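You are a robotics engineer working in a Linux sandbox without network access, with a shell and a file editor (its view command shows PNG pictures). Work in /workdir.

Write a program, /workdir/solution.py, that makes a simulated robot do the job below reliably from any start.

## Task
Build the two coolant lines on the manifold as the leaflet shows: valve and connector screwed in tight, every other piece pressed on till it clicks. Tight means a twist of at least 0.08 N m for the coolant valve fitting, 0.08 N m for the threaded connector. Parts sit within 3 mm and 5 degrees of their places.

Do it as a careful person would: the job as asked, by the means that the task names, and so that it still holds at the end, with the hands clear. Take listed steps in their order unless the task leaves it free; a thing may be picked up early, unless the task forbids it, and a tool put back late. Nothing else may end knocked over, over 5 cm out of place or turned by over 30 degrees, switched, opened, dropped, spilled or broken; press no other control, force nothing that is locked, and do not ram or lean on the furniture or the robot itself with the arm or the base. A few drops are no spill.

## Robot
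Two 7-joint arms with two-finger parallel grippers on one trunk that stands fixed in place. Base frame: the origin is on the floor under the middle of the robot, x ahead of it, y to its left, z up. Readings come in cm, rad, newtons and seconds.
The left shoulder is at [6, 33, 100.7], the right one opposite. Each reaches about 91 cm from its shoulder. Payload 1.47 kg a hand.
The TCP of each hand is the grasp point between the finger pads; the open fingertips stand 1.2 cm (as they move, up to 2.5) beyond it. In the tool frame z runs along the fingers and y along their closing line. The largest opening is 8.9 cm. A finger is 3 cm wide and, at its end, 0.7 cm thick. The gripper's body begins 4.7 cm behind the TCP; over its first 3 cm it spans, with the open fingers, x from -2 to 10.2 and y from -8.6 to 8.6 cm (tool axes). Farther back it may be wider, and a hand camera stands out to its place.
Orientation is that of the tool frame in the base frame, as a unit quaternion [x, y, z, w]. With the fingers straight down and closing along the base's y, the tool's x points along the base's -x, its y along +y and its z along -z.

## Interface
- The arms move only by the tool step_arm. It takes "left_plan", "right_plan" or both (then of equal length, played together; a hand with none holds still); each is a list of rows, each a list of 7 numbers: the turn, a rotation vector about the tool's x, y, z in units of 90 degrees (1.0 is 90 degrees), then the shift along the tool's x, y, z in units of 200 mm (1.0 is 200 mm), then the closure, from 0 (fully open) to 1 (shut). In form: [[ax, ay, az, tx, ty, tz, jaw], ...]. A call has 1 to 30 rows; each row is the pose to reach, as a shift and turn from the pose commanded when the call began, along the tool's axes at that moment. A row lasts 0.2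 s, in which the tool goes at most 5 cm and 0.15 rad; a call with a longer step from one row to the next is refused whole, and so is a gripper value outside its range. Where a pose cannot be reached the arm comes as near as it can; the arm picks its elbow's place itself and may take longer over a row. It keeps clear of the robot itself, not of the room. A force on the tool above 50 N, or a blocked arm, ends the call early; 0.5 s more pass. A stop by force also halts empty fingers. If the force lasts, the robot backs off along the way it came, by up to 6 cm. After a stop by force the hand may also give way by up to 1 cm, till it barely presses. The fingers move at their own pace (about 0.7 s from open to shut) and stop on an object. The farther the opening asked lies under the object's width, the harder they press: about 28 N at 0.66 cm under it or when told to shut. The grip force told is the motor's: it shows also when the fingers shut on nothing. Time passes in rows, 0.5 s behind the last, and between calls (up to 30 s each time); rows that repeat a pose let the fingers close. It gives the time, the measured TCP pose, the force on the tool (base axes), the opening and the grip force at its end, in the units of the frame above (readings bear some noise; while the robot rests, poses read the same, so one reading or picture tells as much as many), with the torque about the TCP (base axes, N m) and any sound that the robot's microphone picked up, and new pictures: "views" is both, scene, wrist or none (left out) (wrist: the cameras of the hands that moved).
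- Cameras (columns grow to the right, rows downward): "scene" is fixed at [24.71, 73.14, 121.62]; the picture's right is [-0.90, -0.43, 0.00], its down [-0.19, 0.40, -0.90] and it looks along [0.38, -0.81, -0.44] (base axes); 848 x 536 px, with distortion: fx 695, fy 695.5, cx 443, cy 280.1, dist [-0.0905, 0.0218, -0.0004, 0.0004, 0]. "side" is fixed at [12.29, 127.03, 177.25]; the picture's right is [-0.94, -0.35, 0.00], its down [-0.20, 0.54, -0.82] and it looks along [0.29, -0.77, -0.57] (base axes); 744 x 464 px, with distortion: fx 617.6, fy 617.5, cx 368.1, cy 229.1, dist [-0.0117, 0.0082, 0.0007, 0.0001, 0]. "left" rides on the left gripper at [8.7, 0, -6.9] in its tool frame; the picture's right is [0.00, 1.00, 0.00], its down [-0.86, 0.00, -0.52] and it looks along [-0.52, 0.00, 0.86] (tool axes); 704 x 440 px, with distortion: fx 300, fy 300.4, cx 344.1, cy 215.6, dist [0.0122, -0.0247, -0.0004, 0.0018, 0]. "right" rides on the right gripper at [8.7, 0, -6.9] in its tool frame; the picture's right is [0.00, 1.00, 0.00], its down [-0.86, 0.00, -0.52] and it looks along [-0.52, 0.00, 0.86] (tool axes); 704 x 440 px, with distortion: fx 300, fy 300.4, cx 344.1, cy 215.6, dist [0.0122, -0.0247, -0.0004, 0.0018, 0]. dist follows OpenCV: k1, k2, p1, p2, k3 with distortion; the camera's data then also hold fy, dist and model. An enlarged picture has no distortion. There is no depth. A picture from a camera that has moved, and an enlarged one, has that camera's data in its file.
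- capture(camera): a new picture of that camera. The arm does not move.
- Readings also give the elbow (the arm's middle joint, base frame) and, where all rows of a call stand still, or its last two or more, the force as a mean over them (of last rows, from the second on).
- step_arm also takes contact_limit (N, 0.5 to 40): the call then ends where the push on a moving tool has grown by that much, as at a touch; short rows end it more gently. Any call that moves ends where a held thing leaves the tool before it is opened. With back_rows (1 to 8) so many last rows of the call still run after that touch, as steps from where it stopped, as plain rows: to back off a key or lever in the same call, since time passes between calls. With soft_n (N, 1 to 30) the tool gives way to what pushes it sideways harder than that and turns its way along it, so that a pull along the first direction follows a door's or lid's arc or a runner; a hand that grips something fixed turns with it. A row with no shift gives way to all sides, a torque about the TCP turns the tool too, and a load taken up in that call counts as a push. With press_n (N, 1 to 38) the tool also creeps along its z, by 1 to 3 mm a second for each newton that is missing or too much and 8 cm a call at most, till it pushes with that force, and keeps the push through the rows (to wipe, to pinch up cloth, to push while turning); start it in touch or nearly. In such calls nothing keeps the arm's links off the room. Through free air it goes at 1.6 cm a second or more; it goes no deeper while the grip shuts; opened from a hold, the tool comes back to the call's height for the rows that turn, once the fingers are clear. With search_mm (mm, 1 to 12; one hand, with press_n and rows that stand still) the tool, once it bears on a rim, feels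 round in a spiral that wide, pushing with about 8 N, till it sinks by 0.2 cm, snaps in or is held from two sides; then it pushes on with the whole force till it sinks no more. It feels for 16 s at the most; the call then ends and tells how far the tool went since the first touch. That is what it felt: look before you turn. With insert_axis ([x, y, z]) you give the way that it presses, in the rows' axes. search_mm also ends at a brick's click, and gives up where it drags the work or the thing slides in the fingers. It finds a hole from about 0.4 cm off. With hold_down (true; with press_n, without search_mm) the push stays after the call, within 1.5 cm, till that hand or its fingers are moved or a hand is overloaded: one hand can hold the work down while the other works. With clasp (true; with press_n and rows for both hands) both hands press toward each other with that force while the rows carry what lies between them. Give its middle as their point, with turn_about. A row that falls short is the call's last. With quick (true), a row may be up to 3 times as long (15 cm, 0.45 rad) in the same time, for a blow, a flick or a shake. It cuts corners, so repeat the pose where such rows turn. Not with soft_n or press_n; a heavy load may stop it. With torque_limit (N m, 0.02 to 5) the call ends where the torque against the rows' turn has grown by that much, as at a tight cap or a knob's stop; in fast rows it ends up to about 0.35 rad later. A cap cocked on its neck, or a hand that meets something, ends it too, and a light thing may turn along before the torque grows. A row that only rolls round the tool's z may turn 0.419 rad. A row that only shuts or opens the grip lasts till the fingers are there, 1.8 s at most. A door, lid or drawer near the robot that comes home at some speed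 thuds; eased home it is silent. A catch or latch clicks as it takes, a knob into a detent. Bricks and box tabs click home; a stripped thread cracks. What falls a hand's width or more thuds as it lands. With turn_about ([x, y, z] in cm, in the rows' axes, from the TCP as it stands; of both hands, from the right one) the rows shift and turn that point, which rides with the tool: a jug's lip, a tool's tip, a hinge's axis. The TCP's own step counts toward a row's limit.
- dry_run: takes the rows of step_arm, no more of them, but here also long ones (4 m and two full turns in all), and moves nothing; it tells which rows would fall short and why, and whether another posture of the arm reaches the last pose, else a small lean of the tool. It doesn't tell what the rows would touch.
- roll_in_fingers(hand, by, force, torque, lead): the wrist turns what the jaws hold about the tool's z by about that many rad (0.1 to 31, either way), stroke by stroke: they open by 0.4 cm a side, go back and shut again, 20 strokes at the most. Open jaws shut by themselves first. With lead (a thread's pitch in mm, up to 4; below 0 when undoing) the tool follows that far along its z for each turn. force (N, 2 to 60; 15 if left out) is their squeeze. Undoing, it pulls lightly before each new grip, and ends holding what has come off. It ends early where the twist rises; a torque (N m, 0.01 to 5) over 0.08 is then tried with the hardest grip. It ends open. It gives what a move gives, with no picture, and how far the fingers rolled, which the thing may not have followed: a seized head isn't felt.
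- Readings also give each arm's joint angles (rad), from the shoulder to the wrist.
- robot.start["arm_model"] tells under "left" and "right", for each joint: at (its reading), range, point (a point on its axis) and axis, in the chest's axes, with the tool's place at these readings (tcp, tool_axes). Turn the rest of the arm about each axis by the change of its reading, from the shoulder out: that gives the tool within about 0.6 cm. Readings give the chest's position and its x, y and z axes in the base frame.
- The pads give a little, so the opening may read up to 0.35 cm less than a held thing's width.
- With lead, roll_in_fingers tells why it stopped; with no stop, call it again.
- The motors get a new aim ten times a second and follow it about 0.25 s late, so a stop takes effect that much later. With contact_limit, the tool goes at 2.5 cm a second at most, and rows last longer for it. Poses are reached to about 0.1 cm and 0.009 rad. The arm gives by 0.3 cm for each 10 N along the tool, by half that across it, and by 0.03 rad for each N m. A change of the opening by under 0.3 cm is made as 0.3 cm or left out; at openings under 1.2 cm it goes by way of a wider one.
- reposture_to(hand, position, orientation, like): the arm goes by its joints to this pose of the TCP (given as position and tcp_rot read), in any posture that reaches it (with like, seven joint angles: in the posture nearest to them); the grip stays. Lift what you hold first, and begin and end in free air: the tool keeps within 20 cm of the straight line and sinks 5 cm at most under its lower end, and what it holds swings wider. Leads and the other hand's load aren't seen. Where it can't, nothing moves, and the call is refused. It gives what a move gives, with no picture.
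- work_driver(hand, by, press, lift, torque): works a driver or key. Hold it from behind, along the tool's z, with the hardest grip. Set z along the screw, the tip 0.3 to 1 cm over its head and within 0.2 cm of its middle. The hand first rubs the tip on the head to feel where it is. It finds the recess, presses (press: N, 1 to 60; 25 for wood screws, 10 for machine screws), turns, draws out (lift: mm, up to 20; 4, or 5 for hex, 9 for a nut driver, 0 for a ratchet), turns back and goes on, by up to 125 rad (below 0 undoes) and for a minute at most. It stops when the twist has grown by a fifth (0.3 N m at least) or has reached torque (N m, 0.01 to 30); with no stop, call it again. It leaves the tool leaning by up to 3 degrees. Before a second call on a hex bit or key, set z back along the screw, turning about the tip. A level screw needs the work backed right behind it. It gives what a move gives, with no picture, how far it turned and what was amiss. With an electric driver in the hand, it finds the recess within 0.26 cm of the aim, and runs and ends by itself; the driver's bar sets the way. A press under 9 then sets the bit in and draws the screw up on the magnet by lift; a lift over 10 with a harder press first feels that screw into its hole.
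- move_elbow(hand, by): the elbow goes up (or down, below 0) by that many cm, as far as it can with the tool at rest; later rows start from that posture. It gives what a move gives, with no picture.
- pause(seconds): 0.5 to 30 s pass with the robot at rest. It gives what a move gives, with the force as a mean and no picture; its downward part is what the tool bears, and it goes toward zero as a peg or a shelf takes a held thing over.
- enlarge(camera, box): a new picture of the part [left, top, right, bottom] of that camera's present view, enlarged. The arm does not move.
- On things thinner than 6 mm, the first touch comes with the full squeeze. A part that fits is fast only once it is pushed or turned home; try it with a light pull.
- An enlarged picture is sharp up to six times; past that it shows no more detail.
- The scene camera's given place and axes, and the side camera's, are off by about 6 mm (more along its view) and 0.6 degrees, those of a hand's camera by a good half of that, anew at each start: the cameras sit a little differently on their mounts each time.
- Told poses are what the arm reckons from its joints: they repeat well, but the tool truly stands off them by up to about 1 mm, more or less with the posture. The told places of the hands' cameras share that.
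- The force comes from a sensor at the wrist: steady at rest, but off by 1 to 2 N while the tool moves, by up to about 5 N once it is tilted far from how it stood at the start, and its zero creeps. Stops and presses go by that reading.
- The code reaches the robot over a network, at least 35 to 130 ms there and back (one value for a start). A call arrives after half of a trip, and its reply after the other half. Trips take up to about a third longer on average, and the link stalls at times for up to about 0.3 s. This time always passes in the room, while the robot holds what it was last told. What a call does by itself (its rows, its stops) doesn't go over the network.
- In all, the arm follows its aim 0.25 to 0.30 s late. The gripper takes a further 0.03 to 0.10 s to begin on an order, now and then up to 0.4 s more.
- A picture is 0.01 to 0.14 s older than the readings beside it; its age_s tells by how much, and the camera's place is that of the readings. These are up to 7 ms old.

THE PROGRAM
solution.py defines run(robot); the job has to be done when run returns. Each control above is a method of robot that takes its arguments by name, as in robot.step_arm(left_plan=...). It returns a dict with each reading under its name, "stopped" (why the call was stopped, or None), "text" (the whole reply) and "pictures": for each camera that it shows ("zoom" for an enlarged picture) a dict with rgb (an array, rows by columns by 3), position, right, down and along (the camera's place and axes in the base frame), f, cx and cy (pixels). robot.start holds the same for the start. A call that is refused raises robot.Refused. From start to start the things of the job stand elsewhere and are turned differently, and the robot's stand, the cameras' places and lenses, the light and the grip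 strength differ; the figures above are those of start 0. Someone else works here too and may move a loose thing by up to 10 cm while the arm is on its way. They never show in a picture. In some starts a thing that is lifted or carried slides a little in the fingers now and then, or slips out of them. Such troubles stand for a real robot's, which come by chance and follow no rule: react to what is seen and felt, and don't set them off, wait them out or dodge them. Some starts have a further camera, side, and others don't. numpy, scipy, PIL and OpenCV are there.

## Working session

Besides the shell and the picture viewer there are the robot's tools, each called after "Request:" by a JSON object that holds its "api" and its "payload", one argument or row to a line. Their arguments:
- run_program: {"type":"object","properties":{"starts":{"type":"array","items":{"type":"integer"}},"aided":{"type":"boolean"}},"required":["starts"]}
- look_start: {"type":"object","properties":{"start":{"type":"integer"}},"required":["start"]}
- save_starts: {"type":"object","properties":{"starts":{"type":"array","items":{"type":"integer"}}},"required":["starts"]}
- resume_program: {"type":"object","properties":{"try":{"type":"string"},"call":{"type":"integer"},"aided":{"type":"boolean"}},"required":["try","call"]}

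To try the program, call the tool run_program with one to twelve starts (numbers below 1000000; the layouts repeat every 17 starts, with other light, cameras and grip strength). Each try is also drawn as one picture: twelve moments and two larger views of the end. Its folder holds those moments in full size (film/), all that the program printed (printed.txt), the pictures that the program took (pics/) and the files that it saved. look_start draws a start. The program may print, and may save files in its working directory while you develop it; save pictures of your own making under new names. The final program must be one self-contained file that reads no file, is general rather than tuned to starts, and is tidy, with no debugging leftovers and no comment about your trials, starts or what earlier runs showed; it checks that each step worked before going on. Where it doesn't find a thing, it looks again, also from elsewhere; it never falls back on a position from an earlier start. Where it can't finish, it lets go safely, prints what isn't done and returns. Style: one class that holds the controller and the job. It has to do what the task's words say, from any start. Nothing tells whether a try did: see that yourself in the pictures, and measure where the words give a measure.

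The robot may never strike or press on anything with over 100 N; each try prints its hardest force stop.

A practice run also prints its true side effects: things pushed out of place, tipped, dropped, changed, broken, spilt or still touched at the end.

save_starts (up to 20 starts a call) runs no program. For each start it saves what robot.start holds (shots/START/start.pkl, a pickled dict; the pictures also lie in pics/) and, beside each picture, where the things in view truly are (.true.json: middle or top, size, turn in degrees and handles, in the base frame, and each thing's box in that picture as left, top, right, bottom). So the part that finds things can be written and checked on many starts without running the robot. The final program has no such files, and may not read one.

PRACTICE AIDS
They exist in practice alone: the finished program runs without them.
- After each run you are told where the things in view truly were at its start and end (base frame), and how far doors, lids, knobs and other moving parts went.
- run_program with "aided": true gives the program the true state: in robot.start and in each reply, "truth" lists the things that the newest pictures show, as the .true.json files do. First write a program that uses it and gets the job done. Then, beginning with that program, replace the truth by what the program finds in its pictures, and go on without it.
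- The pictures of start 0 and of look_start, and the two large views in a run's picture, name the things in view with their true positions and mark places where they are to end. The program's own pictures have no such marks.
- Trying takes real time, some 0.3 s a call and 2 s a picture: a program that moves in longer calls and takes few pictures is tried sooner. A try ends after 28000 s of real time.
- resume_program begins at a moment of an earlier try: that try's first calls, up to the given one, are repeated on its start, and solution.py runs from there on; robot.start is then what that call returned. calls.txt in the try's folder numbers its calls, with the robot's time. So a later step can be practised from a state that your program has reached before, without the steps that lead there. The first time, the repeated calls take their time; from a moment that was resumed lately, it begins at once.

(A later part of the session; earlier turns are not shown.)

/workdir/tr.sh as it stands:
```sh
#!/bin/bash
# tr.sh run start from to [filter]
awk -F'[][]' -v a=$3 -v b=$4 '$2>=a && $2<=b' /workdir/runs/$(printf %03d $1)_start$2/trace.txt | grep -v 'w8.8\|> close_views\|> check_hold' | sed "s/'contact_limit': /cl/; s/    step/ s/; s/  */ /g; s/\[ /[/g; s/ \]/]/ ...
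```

View /workdir/v/a.png

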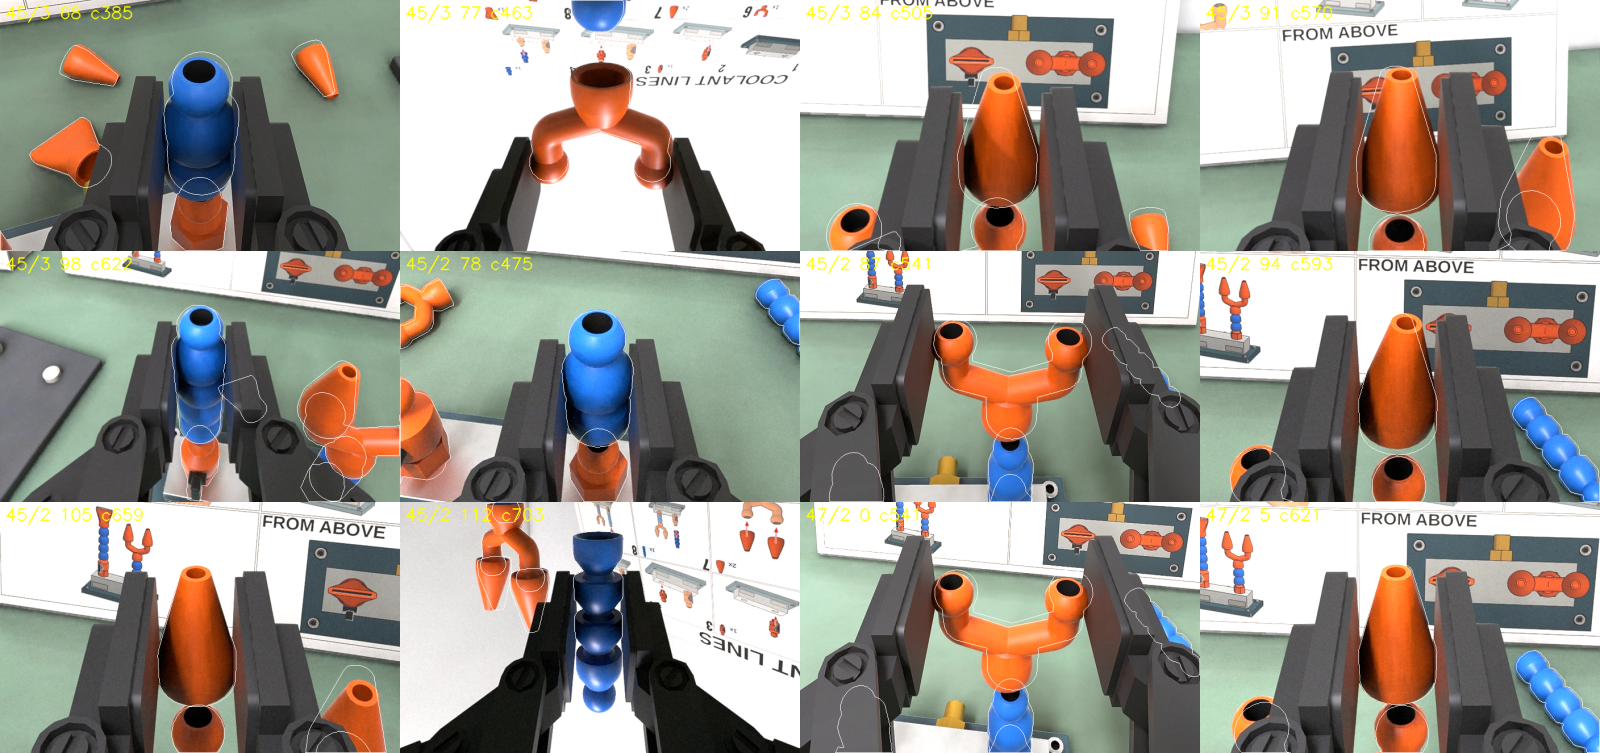

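```bash
cd /workdir && ls && wc -l src/*.py && cat mk.sh rs.sh sh.sh dbg.py ed.py
```

```text
an.py
benches.pkl
c1.py
dbg.py
dev.py
e1.py
e10.py
e11.py
e12.py
e13.py
e2.py
e3.py
e4.py
e5.py
e6.py
e7.py
e8.py
e9.py
ed.py
kin0.py
kin1.py
mapv.py
mk.sh
mont.py
pics
rect.py
rs.sh
runs
sh.sh
shots
sim.py
solution.py
src
src_031
src_old
st.py
start0
t1.py
t10.py
t11.py
t12.py
t13.py
t14.py
t15.py
t16.py
t17.py
t18.py
t19.py
t2.py
t20.py
t21.py
t22.py
t23.py
t24.py
t25.py
t26.py
t27.py
t28.py
t3.py
t4.py
t5.py
t6.py
t7.py
t8.py
t9.py
tr.py
tr.sh
tt.sh
v
xlib.py
   243 src/a_core.py
   175 src/b_view.py
    91 src/c_parts.py
   237 src/d_fit.py
   170 src/e_map.py
   177 src/f_grasp.py
   931 src/g_class.py
  2024 total
#!/bin/bash
cd /workdir; if [ "$1" = final ]; then cat src/*.py > solution.py; else (cat src/*.py dbg.py; echo "${1}") > solution.py; fi; python -c "import ast;ast.parse(open('solution.py').read())"
#!/bin/bash
# rs.sh RUN START CALL [expfile] [settings]
cd /workdir; R=$(python -c "
import pickle,base64
print('RESUME=(%d,%r)'%($3,base64.b64encode(pickle.load(open('runs/%03d_start$2/log.pkl'%$1,'rb'))['states'][$3])))")
(cat src/*.py dbg.py; echo "$R"; [ -n "$4" ] && cat $4; echo "${5}") > solution.py; python -c "import ast;ast.parse(open('solution.py').read())"
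#!/bin/bash
# sh.sh RUN START FROM TO regex width : compact trace
/workdir/tr.sh $1 $2 $3 $4 "${5:-.}" 500 | sed 's/stopped in row [0-9]* ([a-z]* hand): //; s/np.float64//g; s/array//g; s/ cpu[0-9.]*//; s/ g2[78]\.[0-9]//; s/ g0\.[0-9]//; s/the force on the tool changed by as much as was asked/TOUCH/' | cut -c1-${6:-200}

# ---- development harness
import pickle,time,traceback
STOP=None; TRIES=6; RESUME=None; EXP=None
import io,zlib
_SH={x.name:x for x in(VALVE,CONNECTOR,SHORT_HOSE,LONG_HOSE,BRANCH,ROUND_NOZZLE,FLAT_NOZZLE)}
_KEYS=('white','mount','bench','opening','aim','hands','active','ends','lane','resting','steps','loose','held','ground','clicks','state','idle')
class _P(pickle.Pickler):
    def persistent_id(s,o):
        if o is Record: return 'Record'
        return o.name if isinstance(o,Record) and hasattr(o,'skin') else None
class _U(pickle.Unpickler):
    def persistent_load(s,n): return Record if n=='Record' else _SH[n]
def _save(s):
    d={k:getattr(s,k) for k in _KEYS}; d['state']={k:v for k,v in d['state'].items() if k not in('pictures','text')}
    b=io.BytesIO(); _P(b).dump(d); return zlib.compress(b.getvalue(),1)
def _load(s,b):
    for k,v in _U(io.BytesIO(zlib.decompress(b))).load().items(): setattr(s,k,v)
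    s.remap()

def _wrap(s,name,show=None):
    f=getattr(s,name)
    def g(*a,**k):
        t=time.process_time(); d=' '.join(x.shape.name if hasattr(x,'shape') and hasattr(x.shape,'name') else x for x in a if isinstance(x,str) or isinstance(x,Record))
        name=='lies_ready' or s.LOG(f"> {name} {d}"); s.tag.append(name)
        if name not in('close_views','lies_ready'): s.STATES[s.N[0]]=_save(s)
        try: r=f(*a,**k)
        finally: s.tag.pop()
        if show: s.LOG(f"< {name} {d} {show(r)} cpu{time.process_time()-t:.1f}")
        return r
    setattr(s,name,g)
def run(robot):
    np.set_printoptions(precision=2,suppress=True,linewidth=200)
    if RESUME: robot.start['pictures']={h:robot.capture(camera=h)['pictures'][h] for h in HANDS}
    s=CoolantLines(robot); pics=[]; lines=[]; s.tag=['top']; N=[0]; snaps=[]
    s.STATES={}; s.N=N
    s.LOG=lambda m: lines.append(f"[{N[0]}] {m}")
    raw=s.call
    def call(c,**k):
        N[0]+=1
        try: r=raw(c,**k)
        except Setback:
            s.LOG(f"refused {c} {k} from {s.joints(k.get('hand','left'))}"); raise
        h=k.get('hand') or k.get('camera') or ('left' if 'left_plan' in k else 'right')
        if c=='enlarge':
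            p=dict(r['pictures']['zoom']); p['rgb']=cv2.imencode('.jpg',p['rgb'][:,:,::-1],[1,97,cv2.IMWRITE_JPEG_SAMPLING_FACTOR,0x111111])[1]
            p.update(hand=h,tag='/'.join(s.tag[1:]),w=s.width(h),bench=s.bench[h],mount=s.mount[h],white=s.white[h],n=N[0],tool=s.tool(h),truth=r.get('truth'),
                     parts=[(q.shape.name,q.frame.copy()) for q in s.loose+s.built()],held=s.held and (s.held.part.shape.name,s.held.pose.copy())); pics.append(p)
        elif c!='reposture_to' or r['stopped']:
            ex=[l for l in r['text'].splitlines() if not l.startswith(('left','right','clock','chest'))]
            s.LOG(f"   {c[:4]} {h[0]} { {a:b for a,b in k.items() if a in('contact_limit','press_n','search_mm','torque_limit')} or ''} p{s.tool(h)[:3,3]} F{np.array(r[h+'_ft_force'])@s.bench[h][:3,:3]} Tz{r[h+'_ft_torque'][2]} w{s.width(h)} g{r[h+'_gripper_force']} {' '.join(ex).replace('the force on the tool changed by as much as was asked','TOUCH').split('; the commanded pose')[0][:230]} {' '.join(l for l in ex if 'heard' in l)}")
        return r
    s.call=call
    rr=s.rows
    def rows(h,steps,**o):
        r=rr(h,steps,**o); e=inverse(s.bench[h])@s.aim[h]; lines[-1]+=f" aim-p{(e-s.tool(h))[:3,3]} n{len(steps)} q{s.joints(h)}"; return r
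    s.rows=rows
    ga=s.go_along
    def go_along(h,way):
        k=len(lines); ok=ga(h,way); lines[k:]=[f"[{N[0]}]    go {h[0]} n{len(way)} {'' if ok else 'STRAYED'} p{s.tool(h)[:3,3]} q{s.joints(h)} dq{abs(s.joints(h)-way[-1]).max():.2f}"]; return ok
    s.go_along=go_along
    be=s.bring_elbow
    def bring_elbow(h,J):
        k=len(lines); z=s.state[h+'_elbow'][2]; p=s.tool(h); be(h,J)
        if len(lines)>k: lines[k:]=[f"[{N[0]}]    elbow {s.state[h+'_elbow'][2]-z:.1f} moved{length((p-s.tool(h))[:3,3]):.2f} q{s.joints(h)} dq{abs(s.joints(h)-J).max():.2f}"]
    s.bring_elbow=bring_elbow
    P=lambda p: p and f"{p.hand} merit{p.merit:.2f} val{p.value:.2f} w{p.width:.2f} d{p.depth:.2f} z{p.tool[:3,2]} axis{p.held[:3,2]} foot{p.held[:3,3]}"
    for n in('nudge','move_aside','uncover','turn_valve_on','take','lay_down','set_on','screw_in','tighten','turn_in_port','press_on','recover','close_views','carry_out'): _wrap(s,n)
    _wrap(s,'calibrate_hand',lambda r:[(h,s.bench[h][:3,3]) for h in s.hands])
    def sv(r): snaps.append((s.ground,[(q.shape.name,q.frame.copy()) for q in s.loose],dict(s.bench),s.lane,list(s.hands))); return [(q.shape.name[:3],round(q.score,2)) for q in s.loose]
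    _wrap(s,'survey',sv); _wrap(s,'lies_ready')
    _wrap(s,'check_hold',lambda r:f"axis{s.held.pose[:3,2]} x{s.held.pose[:3,0]} foot{s.held.pose[:3,3]}")
    _wrap(s,'examine',lambda r:{k:round(float(v),3) for k,v in vars(r).items()})
    for n in('fitting_pinch','moving_pinch'):
        def mk(f,n=n):
            def g(*a):
                r=f(*a)
                if s.tag[-1]!='lies_ready': s.LOG(f"  {n} {P(r)}")
                return r
            return g
        setattr(s,n,mk(getattr(s,n)))
    import builtins
    globals()['print']=lambda *a:(s.LOG('!! '+' '.join(map(str,a))),builtins.print(f'[{N[0]}]',*a))
    globals()['ATTEMPTS']=TRIES
    if STOP is not None:
        class Halt(BaseException): pass
        f=s.carry_out
        def co(step):
            if s.steps.index(step)>=STOP: raise Halt()
            f(step)
        s.carry_out=co
    try:
        if RESUME:
            import base64
            _load(s,base64.b64decode(RESUME[1])); N[0]=RESUME[0]
            if EXP: EXP(s,robot)
            else: s.build(); s.withdraw()
        else: s.run()
    except BaseException as e:
        if type(e).__name__!='Halt': builtins.print(traceback.format_exc()[-900:])
    builtins.print('calls',N[0],'clock',round(s.state['clock']),'cpu',round(time.process_time()))
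    open('trace.txt','w').write('\n'.join(lines)); pickle.dump(dict(pics=pics,snaps=snaps,states=s.STATES),open('log.pkl','wb'))
def sub(f,a,b):
    import glob
    f=glob.glob(f'/workdir/src/{f}*.py')[0]; s=open(f).read(); assert s.count(a)==1,(f,s.count(a),a); open(f,'w').write(s.replace(a,b))
def between(f,a,b,new):
    import glob
    f=glob.glob(f'/workdir/src/{f}*.py')[0]; s=open(f).read(); i=s.index(a); j=s.index(b,i); open(f,'w').write(s[:i]+new+s[j:])
```

```bash
cd /workdir && cat src/a_core.py src/b_view.py src/c_parts.py
```

```text
"""Builds the two coolant lines on the manifold.

Lengths are in cm and poses are 4 x 4 matrices. Once the manifold is found, things are placed in the bench frame:
its origin is on the bench top under the manifold's middle, x points to the inlet (the back), y to the valve's port.
A part's frame has its origin in the middle of its foot, z toward its top and x along its wide side.
"""
from functools import lru_cache
from itertools import product
from types import SimpleNamespace

import cv2
import numpy as np
from scipy.optimize import least_squares
from scipy.spatial import ConvexHull
from scipy.spatial.transform import Rotation

X, Y, Z = np.eye(3)
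HANDS = ("left", "right")


class Record(SimpleNamespace):
    """Named values that belong together; a record equals only itself."""
    __eq__, __ne__, __hash__ = object.__eq__, object.__ne__, object.__hash__


# ---------------------------------------------------------------- geometry

def unit(v):
    v = np.asarray(v, float)
    return v / np.maximum(np.linalg.norm(v, axis=-1, keepdims=True), 1e-9)


def length(v):
    return np.linalg.norm(v, axis=-1)


def rot_y(angle):
    c, s, o = np.cos(angle), np.sin(angle), np.zeros_like(angle, float)
    return np.stack([c, o, s, o, o + 1, o, -s, o, c], -1).reshape(np.shape(angle) + (3, 3))


def rot_z(angle):
    c, s, o = np.cos(angle), np.sin(angle), np.zeros_like(angle, float)
    return np.stack([c, -s, o, s, c, o, o, o, o + 1], -1).reshape(np.shape(angle) + (3, 3))


def rot(vector):
    return Rotation.from_rotvec(vector).as_matrix()


def rot_vector(matrix):
    return Rotation.from_matrix(matrix).as_rotvec()


def yaw_of(frame):
    return np.arctan2(frame[1, 0], frame[0, 0])


def pose(turn=np.eye(3), place=(0, 0, 0)):
    turn, place = np.asarray(turn, float), np.asarray(place, float)
    out = np.zeros(np.broadcast_shapes(turn.shape[:-2], place.shape[:-1]) + (4, 4))
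    out[..., :3, :3], out[..., :3, 3], out[..., 3, 3] = turn, place, 1
    return out


def shifted(frame, shift):
    return pose(frame[..., :3, :3], frame[..., :3, 3] + shift)


def turned(frame, turn, pivot):
    return pose(turn @ frame[:3, :3], pivot + turn @ (frame[:3, 3] - pivot))


def inverse(frame):
    return np.linalg.inv(frame)


def carry(frame, points):
    """Points given in a frame (or in each of a stack of frames), in the frame's parent."""
    points = np.asarray(points, float)
    origin = frame[..., :3, 3] if points.ndim == 1 else frame[..., None, :3, 3]
    return points @ np.swapaxes(frame[..., :3, :3], -1, -2) + origin


def angle_between(a, b):
    return np.arccos(np.clip((unit(a) * unit(b)).sum(-1), -1, 1))


def box_points(low, high, step):
    """Points on the faces of a box."""
    ticks = [np.linspace(a, b, int(np.ceil((b - a) / step)) + 1) for a, b in zip(low, high)]
    grid = np.stack(np.meshgrid(*ticks), -1).reshape(-1, 3)
    return grid[(np.isclose(grid, low) | np.isclose(grid, high)).any(1)]


# ---------------------------------------------------------------- the arms and hands

WIDEST = 8.9
PAD_HALF, PAD_LENGTH, PAD_THICK = 1.5, 4.0, 0.7
CAMERA = pose(np.array([[0, 1, 0], [-0.856, 0, -0.517], [-0.517, 0, 0.856]]).T, (8.7, 0, -6.9))
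TOOL_DOWN = np.diag([1.0, -1.0, -1.0])
ARM_RADIUS = 6.5
HAND_BALLS = np.array([(0, 0, -10), (5, 0, -8), (0, 0, -2)])
PLATFORM_FRONT, PLATFORM_TOP = 22.0, 75.0


def fingertip(opening):
    """How far the fingertips stand beyond the TCP."""
    return float(np.interp(opening, [0, 3.2, 4.4, 5.5, 7.2, 8.9], [2.45, 2.45, 2.33, 2.15, 1.77, 1.2]))


@lru_cache(maxsize=None)
def hand_points(opening):
    """Points on the fingers and on the rest of the hand, in the tool frame."""
    side, tip = opening / 2, fingertip(opening)
    finger = np.vstack([box_points((-PAD_HALF, side, tip - PAD_LENGTH), (PAD_HALF, side + PAD_THICK, tip), 0.5),
                        box_points((-0.9, side + 0.9, tip - PAD_LENGTH), (0.9, side + 1.25, tip - 0.9), 0.6)])
    joints = [(side + 0.3, -4.7), (side + 0.3, tip - 4.5), (side + 1.5, tip - 4.4), (side + 4.8, tip - 6.8),
              (side + 4.4, tip - 9)]
    link = np.array([(x, y, z) for a, b in zip(joints, joints[1:]) for y, z in np.linspace(a, b, 4)
                     for x in (-1.2, 0, 1.2)])
    body = np.vstack([link, link * [1, -1, 1], box_points((-2.4, -5.2, -8), (2.4, 5.2, -4.7), 1.7),
                      box_points((-3.7, -5.2, -15), (3.7, 5.2, -9), 2.1), box_points((-5.8, -2, -12), (-3, 2, -8.2), 2),
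                      box_points((7.2, -1.6, -10.1), (11, 1.6, -6.3), 1.9), np.linspace((4, 0, -12), (7, 0, -9.5), 3)])
    return np.vstack([finger, finger * [1, -1, 1]]), body


def arm_geometry(start, hand):
    """The arm's links, found by turning the told joints back to zero."""
    model, chest = start["arm_model"][hand], pose(np.array(start["chest axes"]).T, start["chest position"])
    frame, points, axes = chest, [], []
    for reading, point, axis in zip(model["at"], np.array(model["point"]), unit(model["axis"])):
        points.append(carry(frame, point))
        axes.append(frame[:3, :3] @ axis)
        frame = frame @ turned(pose(), rot(-reading * axis), point)
    tool = frame @ pose(np.array(model["tool_axes"]).T, model["tcp"])
    upper, fore = (points[3] - points[0]) * [1, 0, 1], (points[5] - points[3]) * [1, 0, 1]
    return Record(shoulder=points[0], upper=upper, fore=fore, last=(tool[:3, 3] - points[5]) * [1, 0, 1],
                  sign=np.sign([axis[2 - i % 2] for i, axis in enumerate(axes)]), tool=np.round(tool[:3, :3]),
                  straight=np.arctan2(upper[0], upper[2]) - np.arctan2(fore[0], fore[2]),
                  limits=np.array(model["range"]).T)


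def forward(arm, joints):
    """The tool's pose and the centres of balls that cover the arm (the elbow first), for each set of joints."""
    q = np.moveaxis(np.asarray(joints, float) * arm.sign, -1, 0)
    upper = rot_z(q[0]) @ rot_y(q[1]) @ rot_z(q[2])
    fore = upper @ rot_y(q[3])
    last = fore @ rot_z(q[4]) @ rot_y(q[5])
    elbow = arm.shoulder + upper @ arm.upper
    wrist = elbow + fore @ arm.fore
    balls = [elbow] + [elbow + fore @ (arm.fore * [1, 1, share]) for share in (0.2, 0.45, 0.7, 0.85, 1)]
    balls += [wrist + last @ (arm.last * [1, 1, share]) for share in (0, 0.25)]
    return pose(last @ rot_z(q[6]) @ arm.tool, wrist + last @ arm.last), np.stack(balls, -2)


def postures(arm, tool):
    """Joint sets that put the tool at a pose, in closed form for a range of angles of the last joint."""
    q7 = np.linspace(-2.9, 2.9, 117)
    last = tool[:3, :3] @ arm.tool.T @ rot_z(-q7)
    span = tool[:3, 3] - last @ arm.last - arm.shoulder
    a, b = length(arm.upper), length(arm.fore)
    cosine = (length(span) ** 2 - a * a - b * b) / (2 * a * b)
    q4 = arm.straight + np.arccos(np.clip(cosine, -1, 1))
    folded = arm.upper + rot_y(q4) @ arm.fore
    slant, span = np.arctan2(folded[:, 0], folded[:, 2]), unit(span)
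    along = (last[:, :, 1] * span).sum(1)
    across = unit(last[:, :, 1] - along[:, None] * span)
    swivel = -along / np.tan(q4 - slant) / np.sqrt(np.maximum(1 - along ** 2, 1e-9))
    ok = (abs(cosine) < 0.96) & (abs(swivel) < 1)
    q7, last, q4, slant, span, across, swivel = (v[ok] for v in (q7, last, q4, slant, span, across, swivel[:, None]))
    found = []
    for side, flip in product((1, -1), (1, -1)):
        normal = swivel * across + side * np.sqrt(1 - swivel ** 2) * np.cross(span, across)
        upper = np.stack([normal, np.cross(span, normal), span], -1) @ rot_y(-slant)
        wrist = np.swapaxes(upper @ rot_y(q4), 1, 2) @ last
        found.append(np.stack([np.arctan2(flip * upper[:, 1, 2], flip * upper[:, 0, 2]),
                               flip * np.arccos(np.clip(upper[:, 2, 2], -1, 1)),
                               np.arctan2(flip * upper[:, 2, 1], -flip * upper[:, 2, 0]), q4,
                               np.arctan2(-wrist[:, 0, 1], wrist[:, 1, 1]),
                               np.arctan2(-wrist[:, 2, 0], wrist[:, 2, 2]), q7], -1))
    joints = np.concatenate(found) * arm.sign
    allowed = ((joints > arm.limits[0] + 0.14) & (joints < arm.limits[1] - 0.14)).all(1)
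    return joints[allowed & (joints[:, 1] * arm.sign[1] > -0.9) & (abs(joints[:, 2]) < 0.7)]


def strain(arm, joints):
    """How awkward postures are: twisted, near a joint's end, stretched out or with too many axes in line."""
    room = np.minimum(joints - arm.limits[0], arm.limits[1] - joints)
    bend = joints[..., 3] * arm.sign[3] - arm.straight
    return (5 * (np.maximum(0, 0.6 - room) ** 2).sum(-1) + 8 * np.maximum(0, 0.75 - bend) ** 2
            + joints ** 2 @ [0, 0, 0.5, 0, 0.3, 0, 0.04] + 1.5 * np.exp(-(joints[..., 1] ** 2 + joints[..., 5] ** 2) / 0.25))


def steer(arm, joints, tools, rounds=8):
    """Joint sets near the given ones that come as near to the tool poses as they can."""
    joints = np.array(joints, float)
    for _ in range(rounds):
        now = forward(arm, joints[:, None] + np.vstack([np.zeros(7), 1e-4 * np.eye(7)]))[0]
        turn = tools[:, None, :3, :3] @ np.swapaxes(now[..., :3, :3], -1, -2)
        miss = np.concatenate([(tools[:, None, :3, 3] - now[..., :3, 3]) / 15,
                               rot_vector(turn.reshape(-1, 3, 3)).reshape(-1, 8, 3)], -1)
        slope = (miss[:, :1] - miss[:, 1:]) / 1e-4
        step = (slope @ np.linalg.solve(np.swapaxes(slope, 1, 2) @ slope + 0.004 * np.eye(6), miss[:, 0, :, None]))[..., 0]
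        joints += step * 0.25 / np.maximum(0.25, abs(step).max(1, keepdims=True))
        joints = np.clip(joints, arm.limits[0] + 0.1, arm.limits[1] - 0.1)
        joints[:, 3] = arm.sign[3] * np.maximum(joints[:, 3] * arm.sign[3], arm.straight + 0.25)
    return joints


def homing(arm, joints, goal, places, shares):
    """The postures on a way toward a goal posture, with the TCP at these places as these shares of it are done.

    An arm that is led by its tool moves its joints as little as it can, so it ends with its elbow elsewhere. Each
    turn of the tool is chosen from the posture that the arm then has, so that the wrist bends the goal's way.
    """
    way = [joints]
    for place, before, share in zip(places[1:], shares, shares[1:]):
        wish = way[-1] + (goal - way[-1]) * (share - before) / max(1 - before, 1e-6)
        wish[:4] = steer(arm, wish[None], pose(forward(arm, wish)[0][:3, :3], place)[None], 2)[0, :4]
        turn = rot_vector(forward(arm, goal)[0][:3, :3] @ forward(arm, wish)[0][:3, :3].T)
        tool = pose(rot(turn * np.clip(3 * share - 2, 0, 1) ** 2) @ forward(arm, wish)[0][:3, :3], place)
        way.append(steer(arm, way[-1][None], tool[None], 3)[0])
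    way.append(steer(arm, way[-1][None], forward(arm, goal)[0][None])[0])
    return np.array(way)


def apart(a, b):
    """The distance and the angle between poses."""
    cosine = ((a[..., :3, :3] * b[..., :3, :3]).sum((-1, -2)) - 1) / 2
    return length((a - b)[..., :3, 3]), np.arccos(np.clip(cosine, -1, 1))


def in_strides(arm, way):
    """A way of postures taken anew, so that the tool goes in even strides of at most 2.5 cm and 0.11 rad."""
    way = np.vstack([np.linspace(a, b, 4, endpoint=False) for a, b in zip(way, way[1:])] + [way[-1]])
    tools = forward(arm, way)[0]
    distance, angle = apart(tools[:-1], tools[1:])
    effort = np.cumsum([0, *np.max([distance / 2.5, angle / 0.11, abs(np.diff(way, axis=0)).max(1) / 0.15], 0) + 1e-6])
    at = np.linspace(0, effort[-1], int(effort[-1]) + 2)
    return np.stack([np.interp(at, effort, column) for column in way.T], -1)


# ---------------------------------------------------------------- pictures

def white_of(rgb):
    """The camera's colour cast and brightness, from the grey of floor and walls and the green of the bench."""
    pixels = cv2.GaussianBlur(rgb.astype(np.float32), (0, 0), 1.5)[::4, ::4].reshape(-1, 3)
    pixels, white = pixels[pixels.mean(1) > 50], np.ones(3)
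    for tolerance in (0.25, 0.12, 0.06, 0.06):
        seen = pixels / white
        grey = pixels[np.ptp(seen, axis=1) < tolerance * seen.mean(1)]
        white = np.median(grey / grey.mean(1, keepdims=True), 0) if len(grey) else white
    seen = pixels / white
    bench = seen[is_bench(seen), 1]
    return white * np.median(bench if len(bench) else seen[:, 1]) / 100


def is_bench(rgb):
    r, g, b = np.moveaxis(rgb, -1, 0)
    return (g > 1.075 * r) & (g > 1.055 * b) & (g < 1.4 * r)


def is_teal(rgb):
    r, g, b = np.moveaxis(rgb, -1, 0)
    return (b > 1.2 * r) & (g > 1.1 * r) & (b > g) & (b < 1.35 * g)


def is_grey(rgb, darkest, lightest):
    light = rgb.mean(-1)
    return (np.ptp(rgb, axis=-1) < 0.1 * light + 3) & (light > darkest) & (light < lightest) & ~is_bench(rgb)


def project(view, points):
    seen = carry(view.to_camera, points)
    return view.centre + view.focal * seen[..., :2] / np.maximum(seen[..., 2:], 0.5)


def rays(view, pixels):
    """The directions in which pixels look, with a depth of one."""
    flat = (np.asarray(pixels, float) - view.centre) / view.focal
    return np.concatenate([flat, np.ones_like(flat[..., :1])], -1) @ view.to_camera[:3, :3]


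def on_level(view, pixels, height):
    ray = rays(view, pixels)
    return view.eye + ray * (height - view.eye[2]) / np.minimum(ray[..., 2:], -1e-3)


def sample(view, image, points):
    """An image's values where a grid of points appears in it; zero outside."""
    at = project(view, points).astype(np.float32)
    return cv2.remap(np.asarray(image, np.float32), at[..., 0], at[..., 1], cv2.INTER_LINEAR)


def mounted(view, mount):
    """Sets a view's camera from its told pose and the mount's error: a turn, a shift and a zoom."""
    camera = view.told @ pose(rot(mount[:3]), mount[3:6])
    view.eye, view.to_camera, view.focal = camera[:3, 3], inverse(camera), view.told_focal * (1 + mount[6])
    return view


def make_view(picture, white, mount, opening, bench):
    rgb, focal, centre = picture["rgb"], picture["f"], np.array([picture["cx"], picture["cy"]])
    if "dist" in picture:
        lens = np.array([[focal, 0, centre[0]], [0, focal, centre[1]], [0, 0, 1]])
        rgb = cv2.undistort(rgb, lens, np.array(picture["dist"], float))
    axes = rot(rot_vector(np.array([picture["right"], picture["down"], picture["along"]]).T))
    view = mounted(Record(rgb=(rgb / white).astype(np.float32), told=inverse(bench) @ pose(axes, picture["position"]),
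                          told_focal=focal, centre=centre, paints={}), mount)
    view.soft = cv2.GaussianBlur(view.rgb, (0, 0), 0.9)
    hidden = np.zeros(rgb.shape[:2], np.uint8)
    side, tip = opening / 2, fingertip(opening)
    for sign in (1, -1):
        for low, high in (((-1.8, side - 0.25, tip - 4.5), (1.8, side + 1.5, tip + 0.3)),
                          ((-1.8, side - 0.25, -5), (1.8, side + 3.5, tip - 3.7))):
            corners = carry(view.told @ inverse(CAMERA), np.array(list(product(*zip(low, high)))) * [1, sign, 1])
            cv2.fillConvexPoly(hidden, cv2.convexHull(project(view, corners).astype(np.int32)), 1)
    view.open = hidden == 0
    return view


# ---------------------------------------------------------------- the manifold

BASE_HALF, BASE_TOP = (3.5, 7.0), 1.2
BLOCK_HALF, BLOCK_TOP = (1.7, 5.5), 3.6
INLET_REACH = 3.9
PORTS, PORT_RADIUS = np.array([(0, 3.6, BLOCK_TOP), (0, -3.6, BLOCK_TOP)]), 0.68
SCREWS = np.array([(x, y, 1.25) for x in (-2.7, 2.7) for y in (-6.1, 6.1)])


def find_manifold(views, near=None):
    """The bench frame that best shows a steel block on a teal base on the green bench, and how well it does.

    With a frame given as near, that one is only made more exact.
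    """
    def outline(half, height):
        points = box_points((-half[0], -half[1], -9), (half[0], half[1], 9), 1.5)
        return points[points[:, 2] == 0] + height * Z

    marks = [box_points((-1.3, -5.1, BLOCK_TOP), (1.3, 5.1, BLOCK_TOP), 1.5), outline((3.0, 6.6), BASE_TOP),
             outline((4.4, 7.9), 0)]
    maps = [[cv2.GaussianBlur((mask & view.open).astype(np.float32), (0, 0), 1)
             for mask in (is_grey(view.soft, 85, 300), is_teal(view.soft), is_bench(view.soft))] for view in views]

    def best_of(frames):
        score = 1.0
        for i, points in enumerate(marks):
            points = carry(frames, points)
            score = score * (sum(sample(view, images[i], points).mean(1) for view, images in zip(views, maps))
                             / (sum(sample(view, view.open, points).mean(1) for view in views) + 0.3)) ** (1 / 3)
        return score.max(), frames[score.argmax()]

    found = [] if near is None else [best_of(near[None])]
    for view, (steel, teal, _) in zip(views, maps if near is None else ()):
        spots = np.argwhere((steel[::3, ::3] > 0.8) & (cv2.blur(teal, (41, 41))[::3, ::3] > 0.12))[:, ::-1] * 3
        spots = spots[::len(spots) // 200 + 1]
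        for height in np.arange(61, 90, 4.0) if len(spots) else ():
            places = on_level(view, spots, height + BLOCK_TOP) - BLOCK_TOP * Z
            headings = np.arctan2(places[:, 1], places[:, 0]) + np.radians(np.arange(-80, 81, 10))[:, None]
            found.append(best_of(pose(rot_z(headings), places).reshape(-1, 4, 4)))
    if not found:
        return None, 0.0
    score, best = max(found, key=lambda entry: entry[0])
    steps = np.array(list(product(range(-2, 3), range(-2, 3), range(-2, 3), (-1, 0, 1))))
    for size in (1.6, 0.8, 0.4, 0.2):
        score, best = best_of(pose(rot_z(0.07 * size * steps[:, 3]) @ best[:3, :3], best[:3, 3] + size * steps[:, :3]))
    return best, score


def find_marks(view, bench, reach):
    """The manifold's screws and ports in a view, as pairs of a bench-frame point and a pixel."""
    step = 0.035
    ticks = step * np.arange(-int((reach + 0.9) / step), int((reach + 0.9) / step) + 1)
    patch = np.stack(np.meshgrid(ticks, ticks, [0.0]), -1)[:, :, 0]
    radius = np.hypot(*np.meshgrid(*[step * np.arange(-24, 25)] * 2))
    screw = np.interp(radius, [0.19, 0.25, 0.42, 0.48], [-0.5, 1, 1, 0])[7:-7, 7:-7].astype(np.float32)
    rim = np.exp(-((radius - PORT_RADIUS) / 0.05) ** 2).astype(np.float32)
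    marks = []
    for point in np.vstack([SCREWS, PORTS]):
        grid = carry(bench, point + patch)
        image = sample(view, view.rgb.mean(-1), grid)
        if point[2] == BLOCK_TOP:
            image = cv2.GaussianBlur(image, (0, 0), 0.8)
            image = np.minimum(np.hypot(*np.gradient(image)), 4).astype(np.float32)
        template = rim if point[2] == BLOCK_TOP else screw
        match = cv2.matchTemplate(image, template, cv2.TM_CCOEFF_NORMED)
        _, best, _, (column, row) = cv2.minMaxLoc(match)
        place = grid[row + len(template) // 2, column + len(template) // 2]
        if best > (0.4 if point[2] == BLOCK_TOP else 0.72) and sample(view, view.open, place[None, None])[0, 0] > 0.9:
            marks.append((point, project(view, place)))
    return marks


def calibrate(views, bench):
    """The bench frame and the error of the camera's mount that agree with all views, and how many marks do."""
    def unpack(values):
        return bench @ pose(rot_z(values[3]), values[:3]), values[4:]

    def misses(values, marks):
        frame, mount = unpack(values)
        out = []
        for view, seen in zip(views, marks):
            mounted(view, mount)
            for point, pixel in seen:
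                point = carry(frame, point)
                out.append((project(view, point) - pixel) * length(point - view.eye) / view.focal)
        return np.concatenate([*out, mount * [3, 3, 3, 0.1, 0.1, 0.1, 5]])

    values = np.zeros(11)
    for reach in (1.4, 0.4):
        marks = [find_marks(view, unpack(values)[0], reach) for view in views]
        for scale in (0.3, 0.05):
            values = least_squares(misses, values, args=(marks,), loss="cauchy", f_scale=scale, x_scale="jac").x
        left = length(misses(values, marks)[:-7].reshape(-1, 2))
    return *unpack(values), int((left < 0.12).sum())


# ---------------------------------------------------------------- the parts

def lathe(profile, sides=28, at=0.0):
    angles = np.arange(sides) * 2 * np.pi / sides
    return np.array([(at + r * np.cos(a), r * np.sin(a), z) for z, r in profile for a in angles])


def ball(top, at=0.0):
    return lathe([(top - 0.6 + 0.75 * np.sin(a), 0.75 * np.cos(a)) for a in np.linspace(-0.927, 0.927, 9)], 20, at)


def tube(begin, end):
    knob = lathe([(0.56 * np.sin(a), 0.56 * np.cos(a)) for a in np.linspace(-1.2, 1.2, 5)], 12)[:, [0, 2, 1]]
    return np.vstack([knob + (begin[0], 0, begin[1]), knob + (end[0], 0, end[1])])


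def hose(beads):
    return [piece + 1.7 * i * Z for i in range(beads) for piece in (lathe([(0, 1), (0.82, 1), (1.58, 0.46)]), ball(2.6))]


def skin_of(piece):
    """Points a finger's margin apart all over a convex piece."""
    corners = piece[ConvexHull(piece).simplices]
    shares = np.array([(i, j, 12 - i - j) for i in range(13) for j in range(13 - i)]) / 12
    points = (shares @ corners).reshape(-1, 3)
    return points[np.unique(np.round(points / 0.14), axis=0, return_index=True)[1]]


def make_shape(name, colour, pieces, waist, lie=90, wide=False, extra=(), nips=()):
    """A part as convex pieces.

    The waist lists the heights at which it is widest, where pads hold it for fitting. Nips are lesser places to
    take it by, as a point and a width along x. Lie is how far it is tipped when it lies on its side.
    """
    points = np.vstack(pieces)
    ends, height = np.cumsum([len(piece) for piece in pieces]), points[:, 2].max()
    return Record(name=name, colour=colour, points=points, pieces=list(zip([0, *ends], ends)), height=height,
                  middle=height / 2 * Z, radius=length(points - height / 2 * Z).max(), waist=np.outer(waist, Z),
                  wide=wide, lie=np.radians(lie), nips=nips, skin=np.vstack([skin_of(piece) for piece in [*pieces, *extra]]))


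THREAD = [lathe([(0, 0.61), (0.9, 0.61)]), lathe([(0.9, 1.1), (2.1, 1.1)], 6)]
HANDLE = box_points((-0.35, -2.1, 2.25), (0.35, -1.45, 3.9), 0.35)
LEVER = np.vstack([box_points((-0.24, -2.04, 2.3), (0.24, -1.48, 3.86), 0.12),
                   lathe([(-1.15, 0.43), (-1.3, 0.43), (-1.45, 0.43)], 16)[:, [0, 2, 1]] + 3.08 * Z])
MOUTH = [lathe([(3.08, 0.3), (3.6, 0.26)], 12, at) for at in (-1.42, 1.42)]
FORK = [piece for s in (1, -1)
        for piece in (tube((0, 1.54), (1.88 * s, 2.28)), tube((2 * s, 2.47), (2 * s, 3.3)), ball(4.5, 2 * s))]
BEAD_WAISTS = (1.7 * np.arange(4)[:, None] + [0.1, 0.4, 0.7]).ravel()
VALVE = make_shape("valve", "orange", THREAD + [lathe([(2.1, 0.92), (2.38, 1.1), (3.67, 1.1), (4.24, 0.59)]), ball(5.4)],
                   (2.5, 2.8, 3.1, 3.4, 3.65), extra=[HANDLE], nips=[((0, 0, 1.5), 2.2)])
CONNECTOR = make_shape("connector", "orange", THREAD + [lathe([(2.1, 0.59), (2.6, 0.59)]), ball(3.6)],
                       (1.0, 1.25, 1.5, 1.75, 2.0), nips=[((0, 0, 3.0), 1.5)])
SHORT_HOSE = make_shape("short hose", "blue", hose(2), BEAD_WAISTS[:6], nips=[((0, 0, 3.7), 1.5)])
LONG_HOSE = make_shape("long hose", "blue", hose(4), BEAD_WAISTS)
BRANCH = make_shape("branch", "orange", [lathe([(0, 1), (0.9, 1), (1.5, 0.62)])] + FORK, (3.9,), 95, True,
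                    nips=[((0, 0, 0.45), 2.0), ((2, 0, 3.9), 1.5), ((-2, 0, 3.9), 1.5)])
ROUND_NOZZLE = make_shape("round nozzle", "orange", [lathe([(0, 1), (0.8, 1), (3.2, 0.36)])], (0.1, 0.3, 0.5, 0.7), 106)
FLAT_NOZZLE = make_shape("flat nozzle", "orange",
                         [lathe([(0, 1.02), (0.86, 0.99)]), np.vstack([lathe([(0.86, 0.93)]), *MOUTH])],
                         (3.1, 3.3, 3.5), 105, True, nips=[((0, 0, 0.4), 2.05)])

SOCKET_DEPTH, THREAD_DEPTH, LEAD_IN, SEATED = 0.9, 0.9, 0.5, 0.15
THREAD_TURNS, THREAD_PITCH_MM = 3, 1.4


def leaflet_steps():
    """The parts in the leaflet's order, each with its finished pose and the step whose part carries it."""
    steps = []
    for shape, under, offset in ((VALVE, None, PORTS[0]), (CONNECTOR, None, PORTS[1]), (SHORT_HOSE, 1, 0 * Y),
                                 (BRANCH, 2, 0 * Y), (ROUND_NOZZLE, 3, -2 * Y), (ROUND_NOZZLE, 3, 2 * Y),
                                 (LONG_HOSE, 0, 0 * Y), (FLAT_NOZZLE, 6, 0 * Y)):
        below = None if under is None else steps[under]
        foot = offset + (below.frame[:3, 3] + (below.shape.height - SOCKET_DEPTH) * Z if below else -THREAD_DEPTH * Z)
        steps.append(Record(shape=shape, frame=pose(rot_z(-np.pi / 2), foot), below=below, part=None, done=False))
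    return steps


def middle_of(part):
    return carry(part.frame, part.shape.middle)


def distance_between(part, other):
    return length(middle_of(part) - middle_of(other))


def lying(shape, heading):
    """The turn of a part that lies on its side with its top toward a heading."""
    return rot_z(heading + np.pi / 2) @ rot(shape.lie * X)
```

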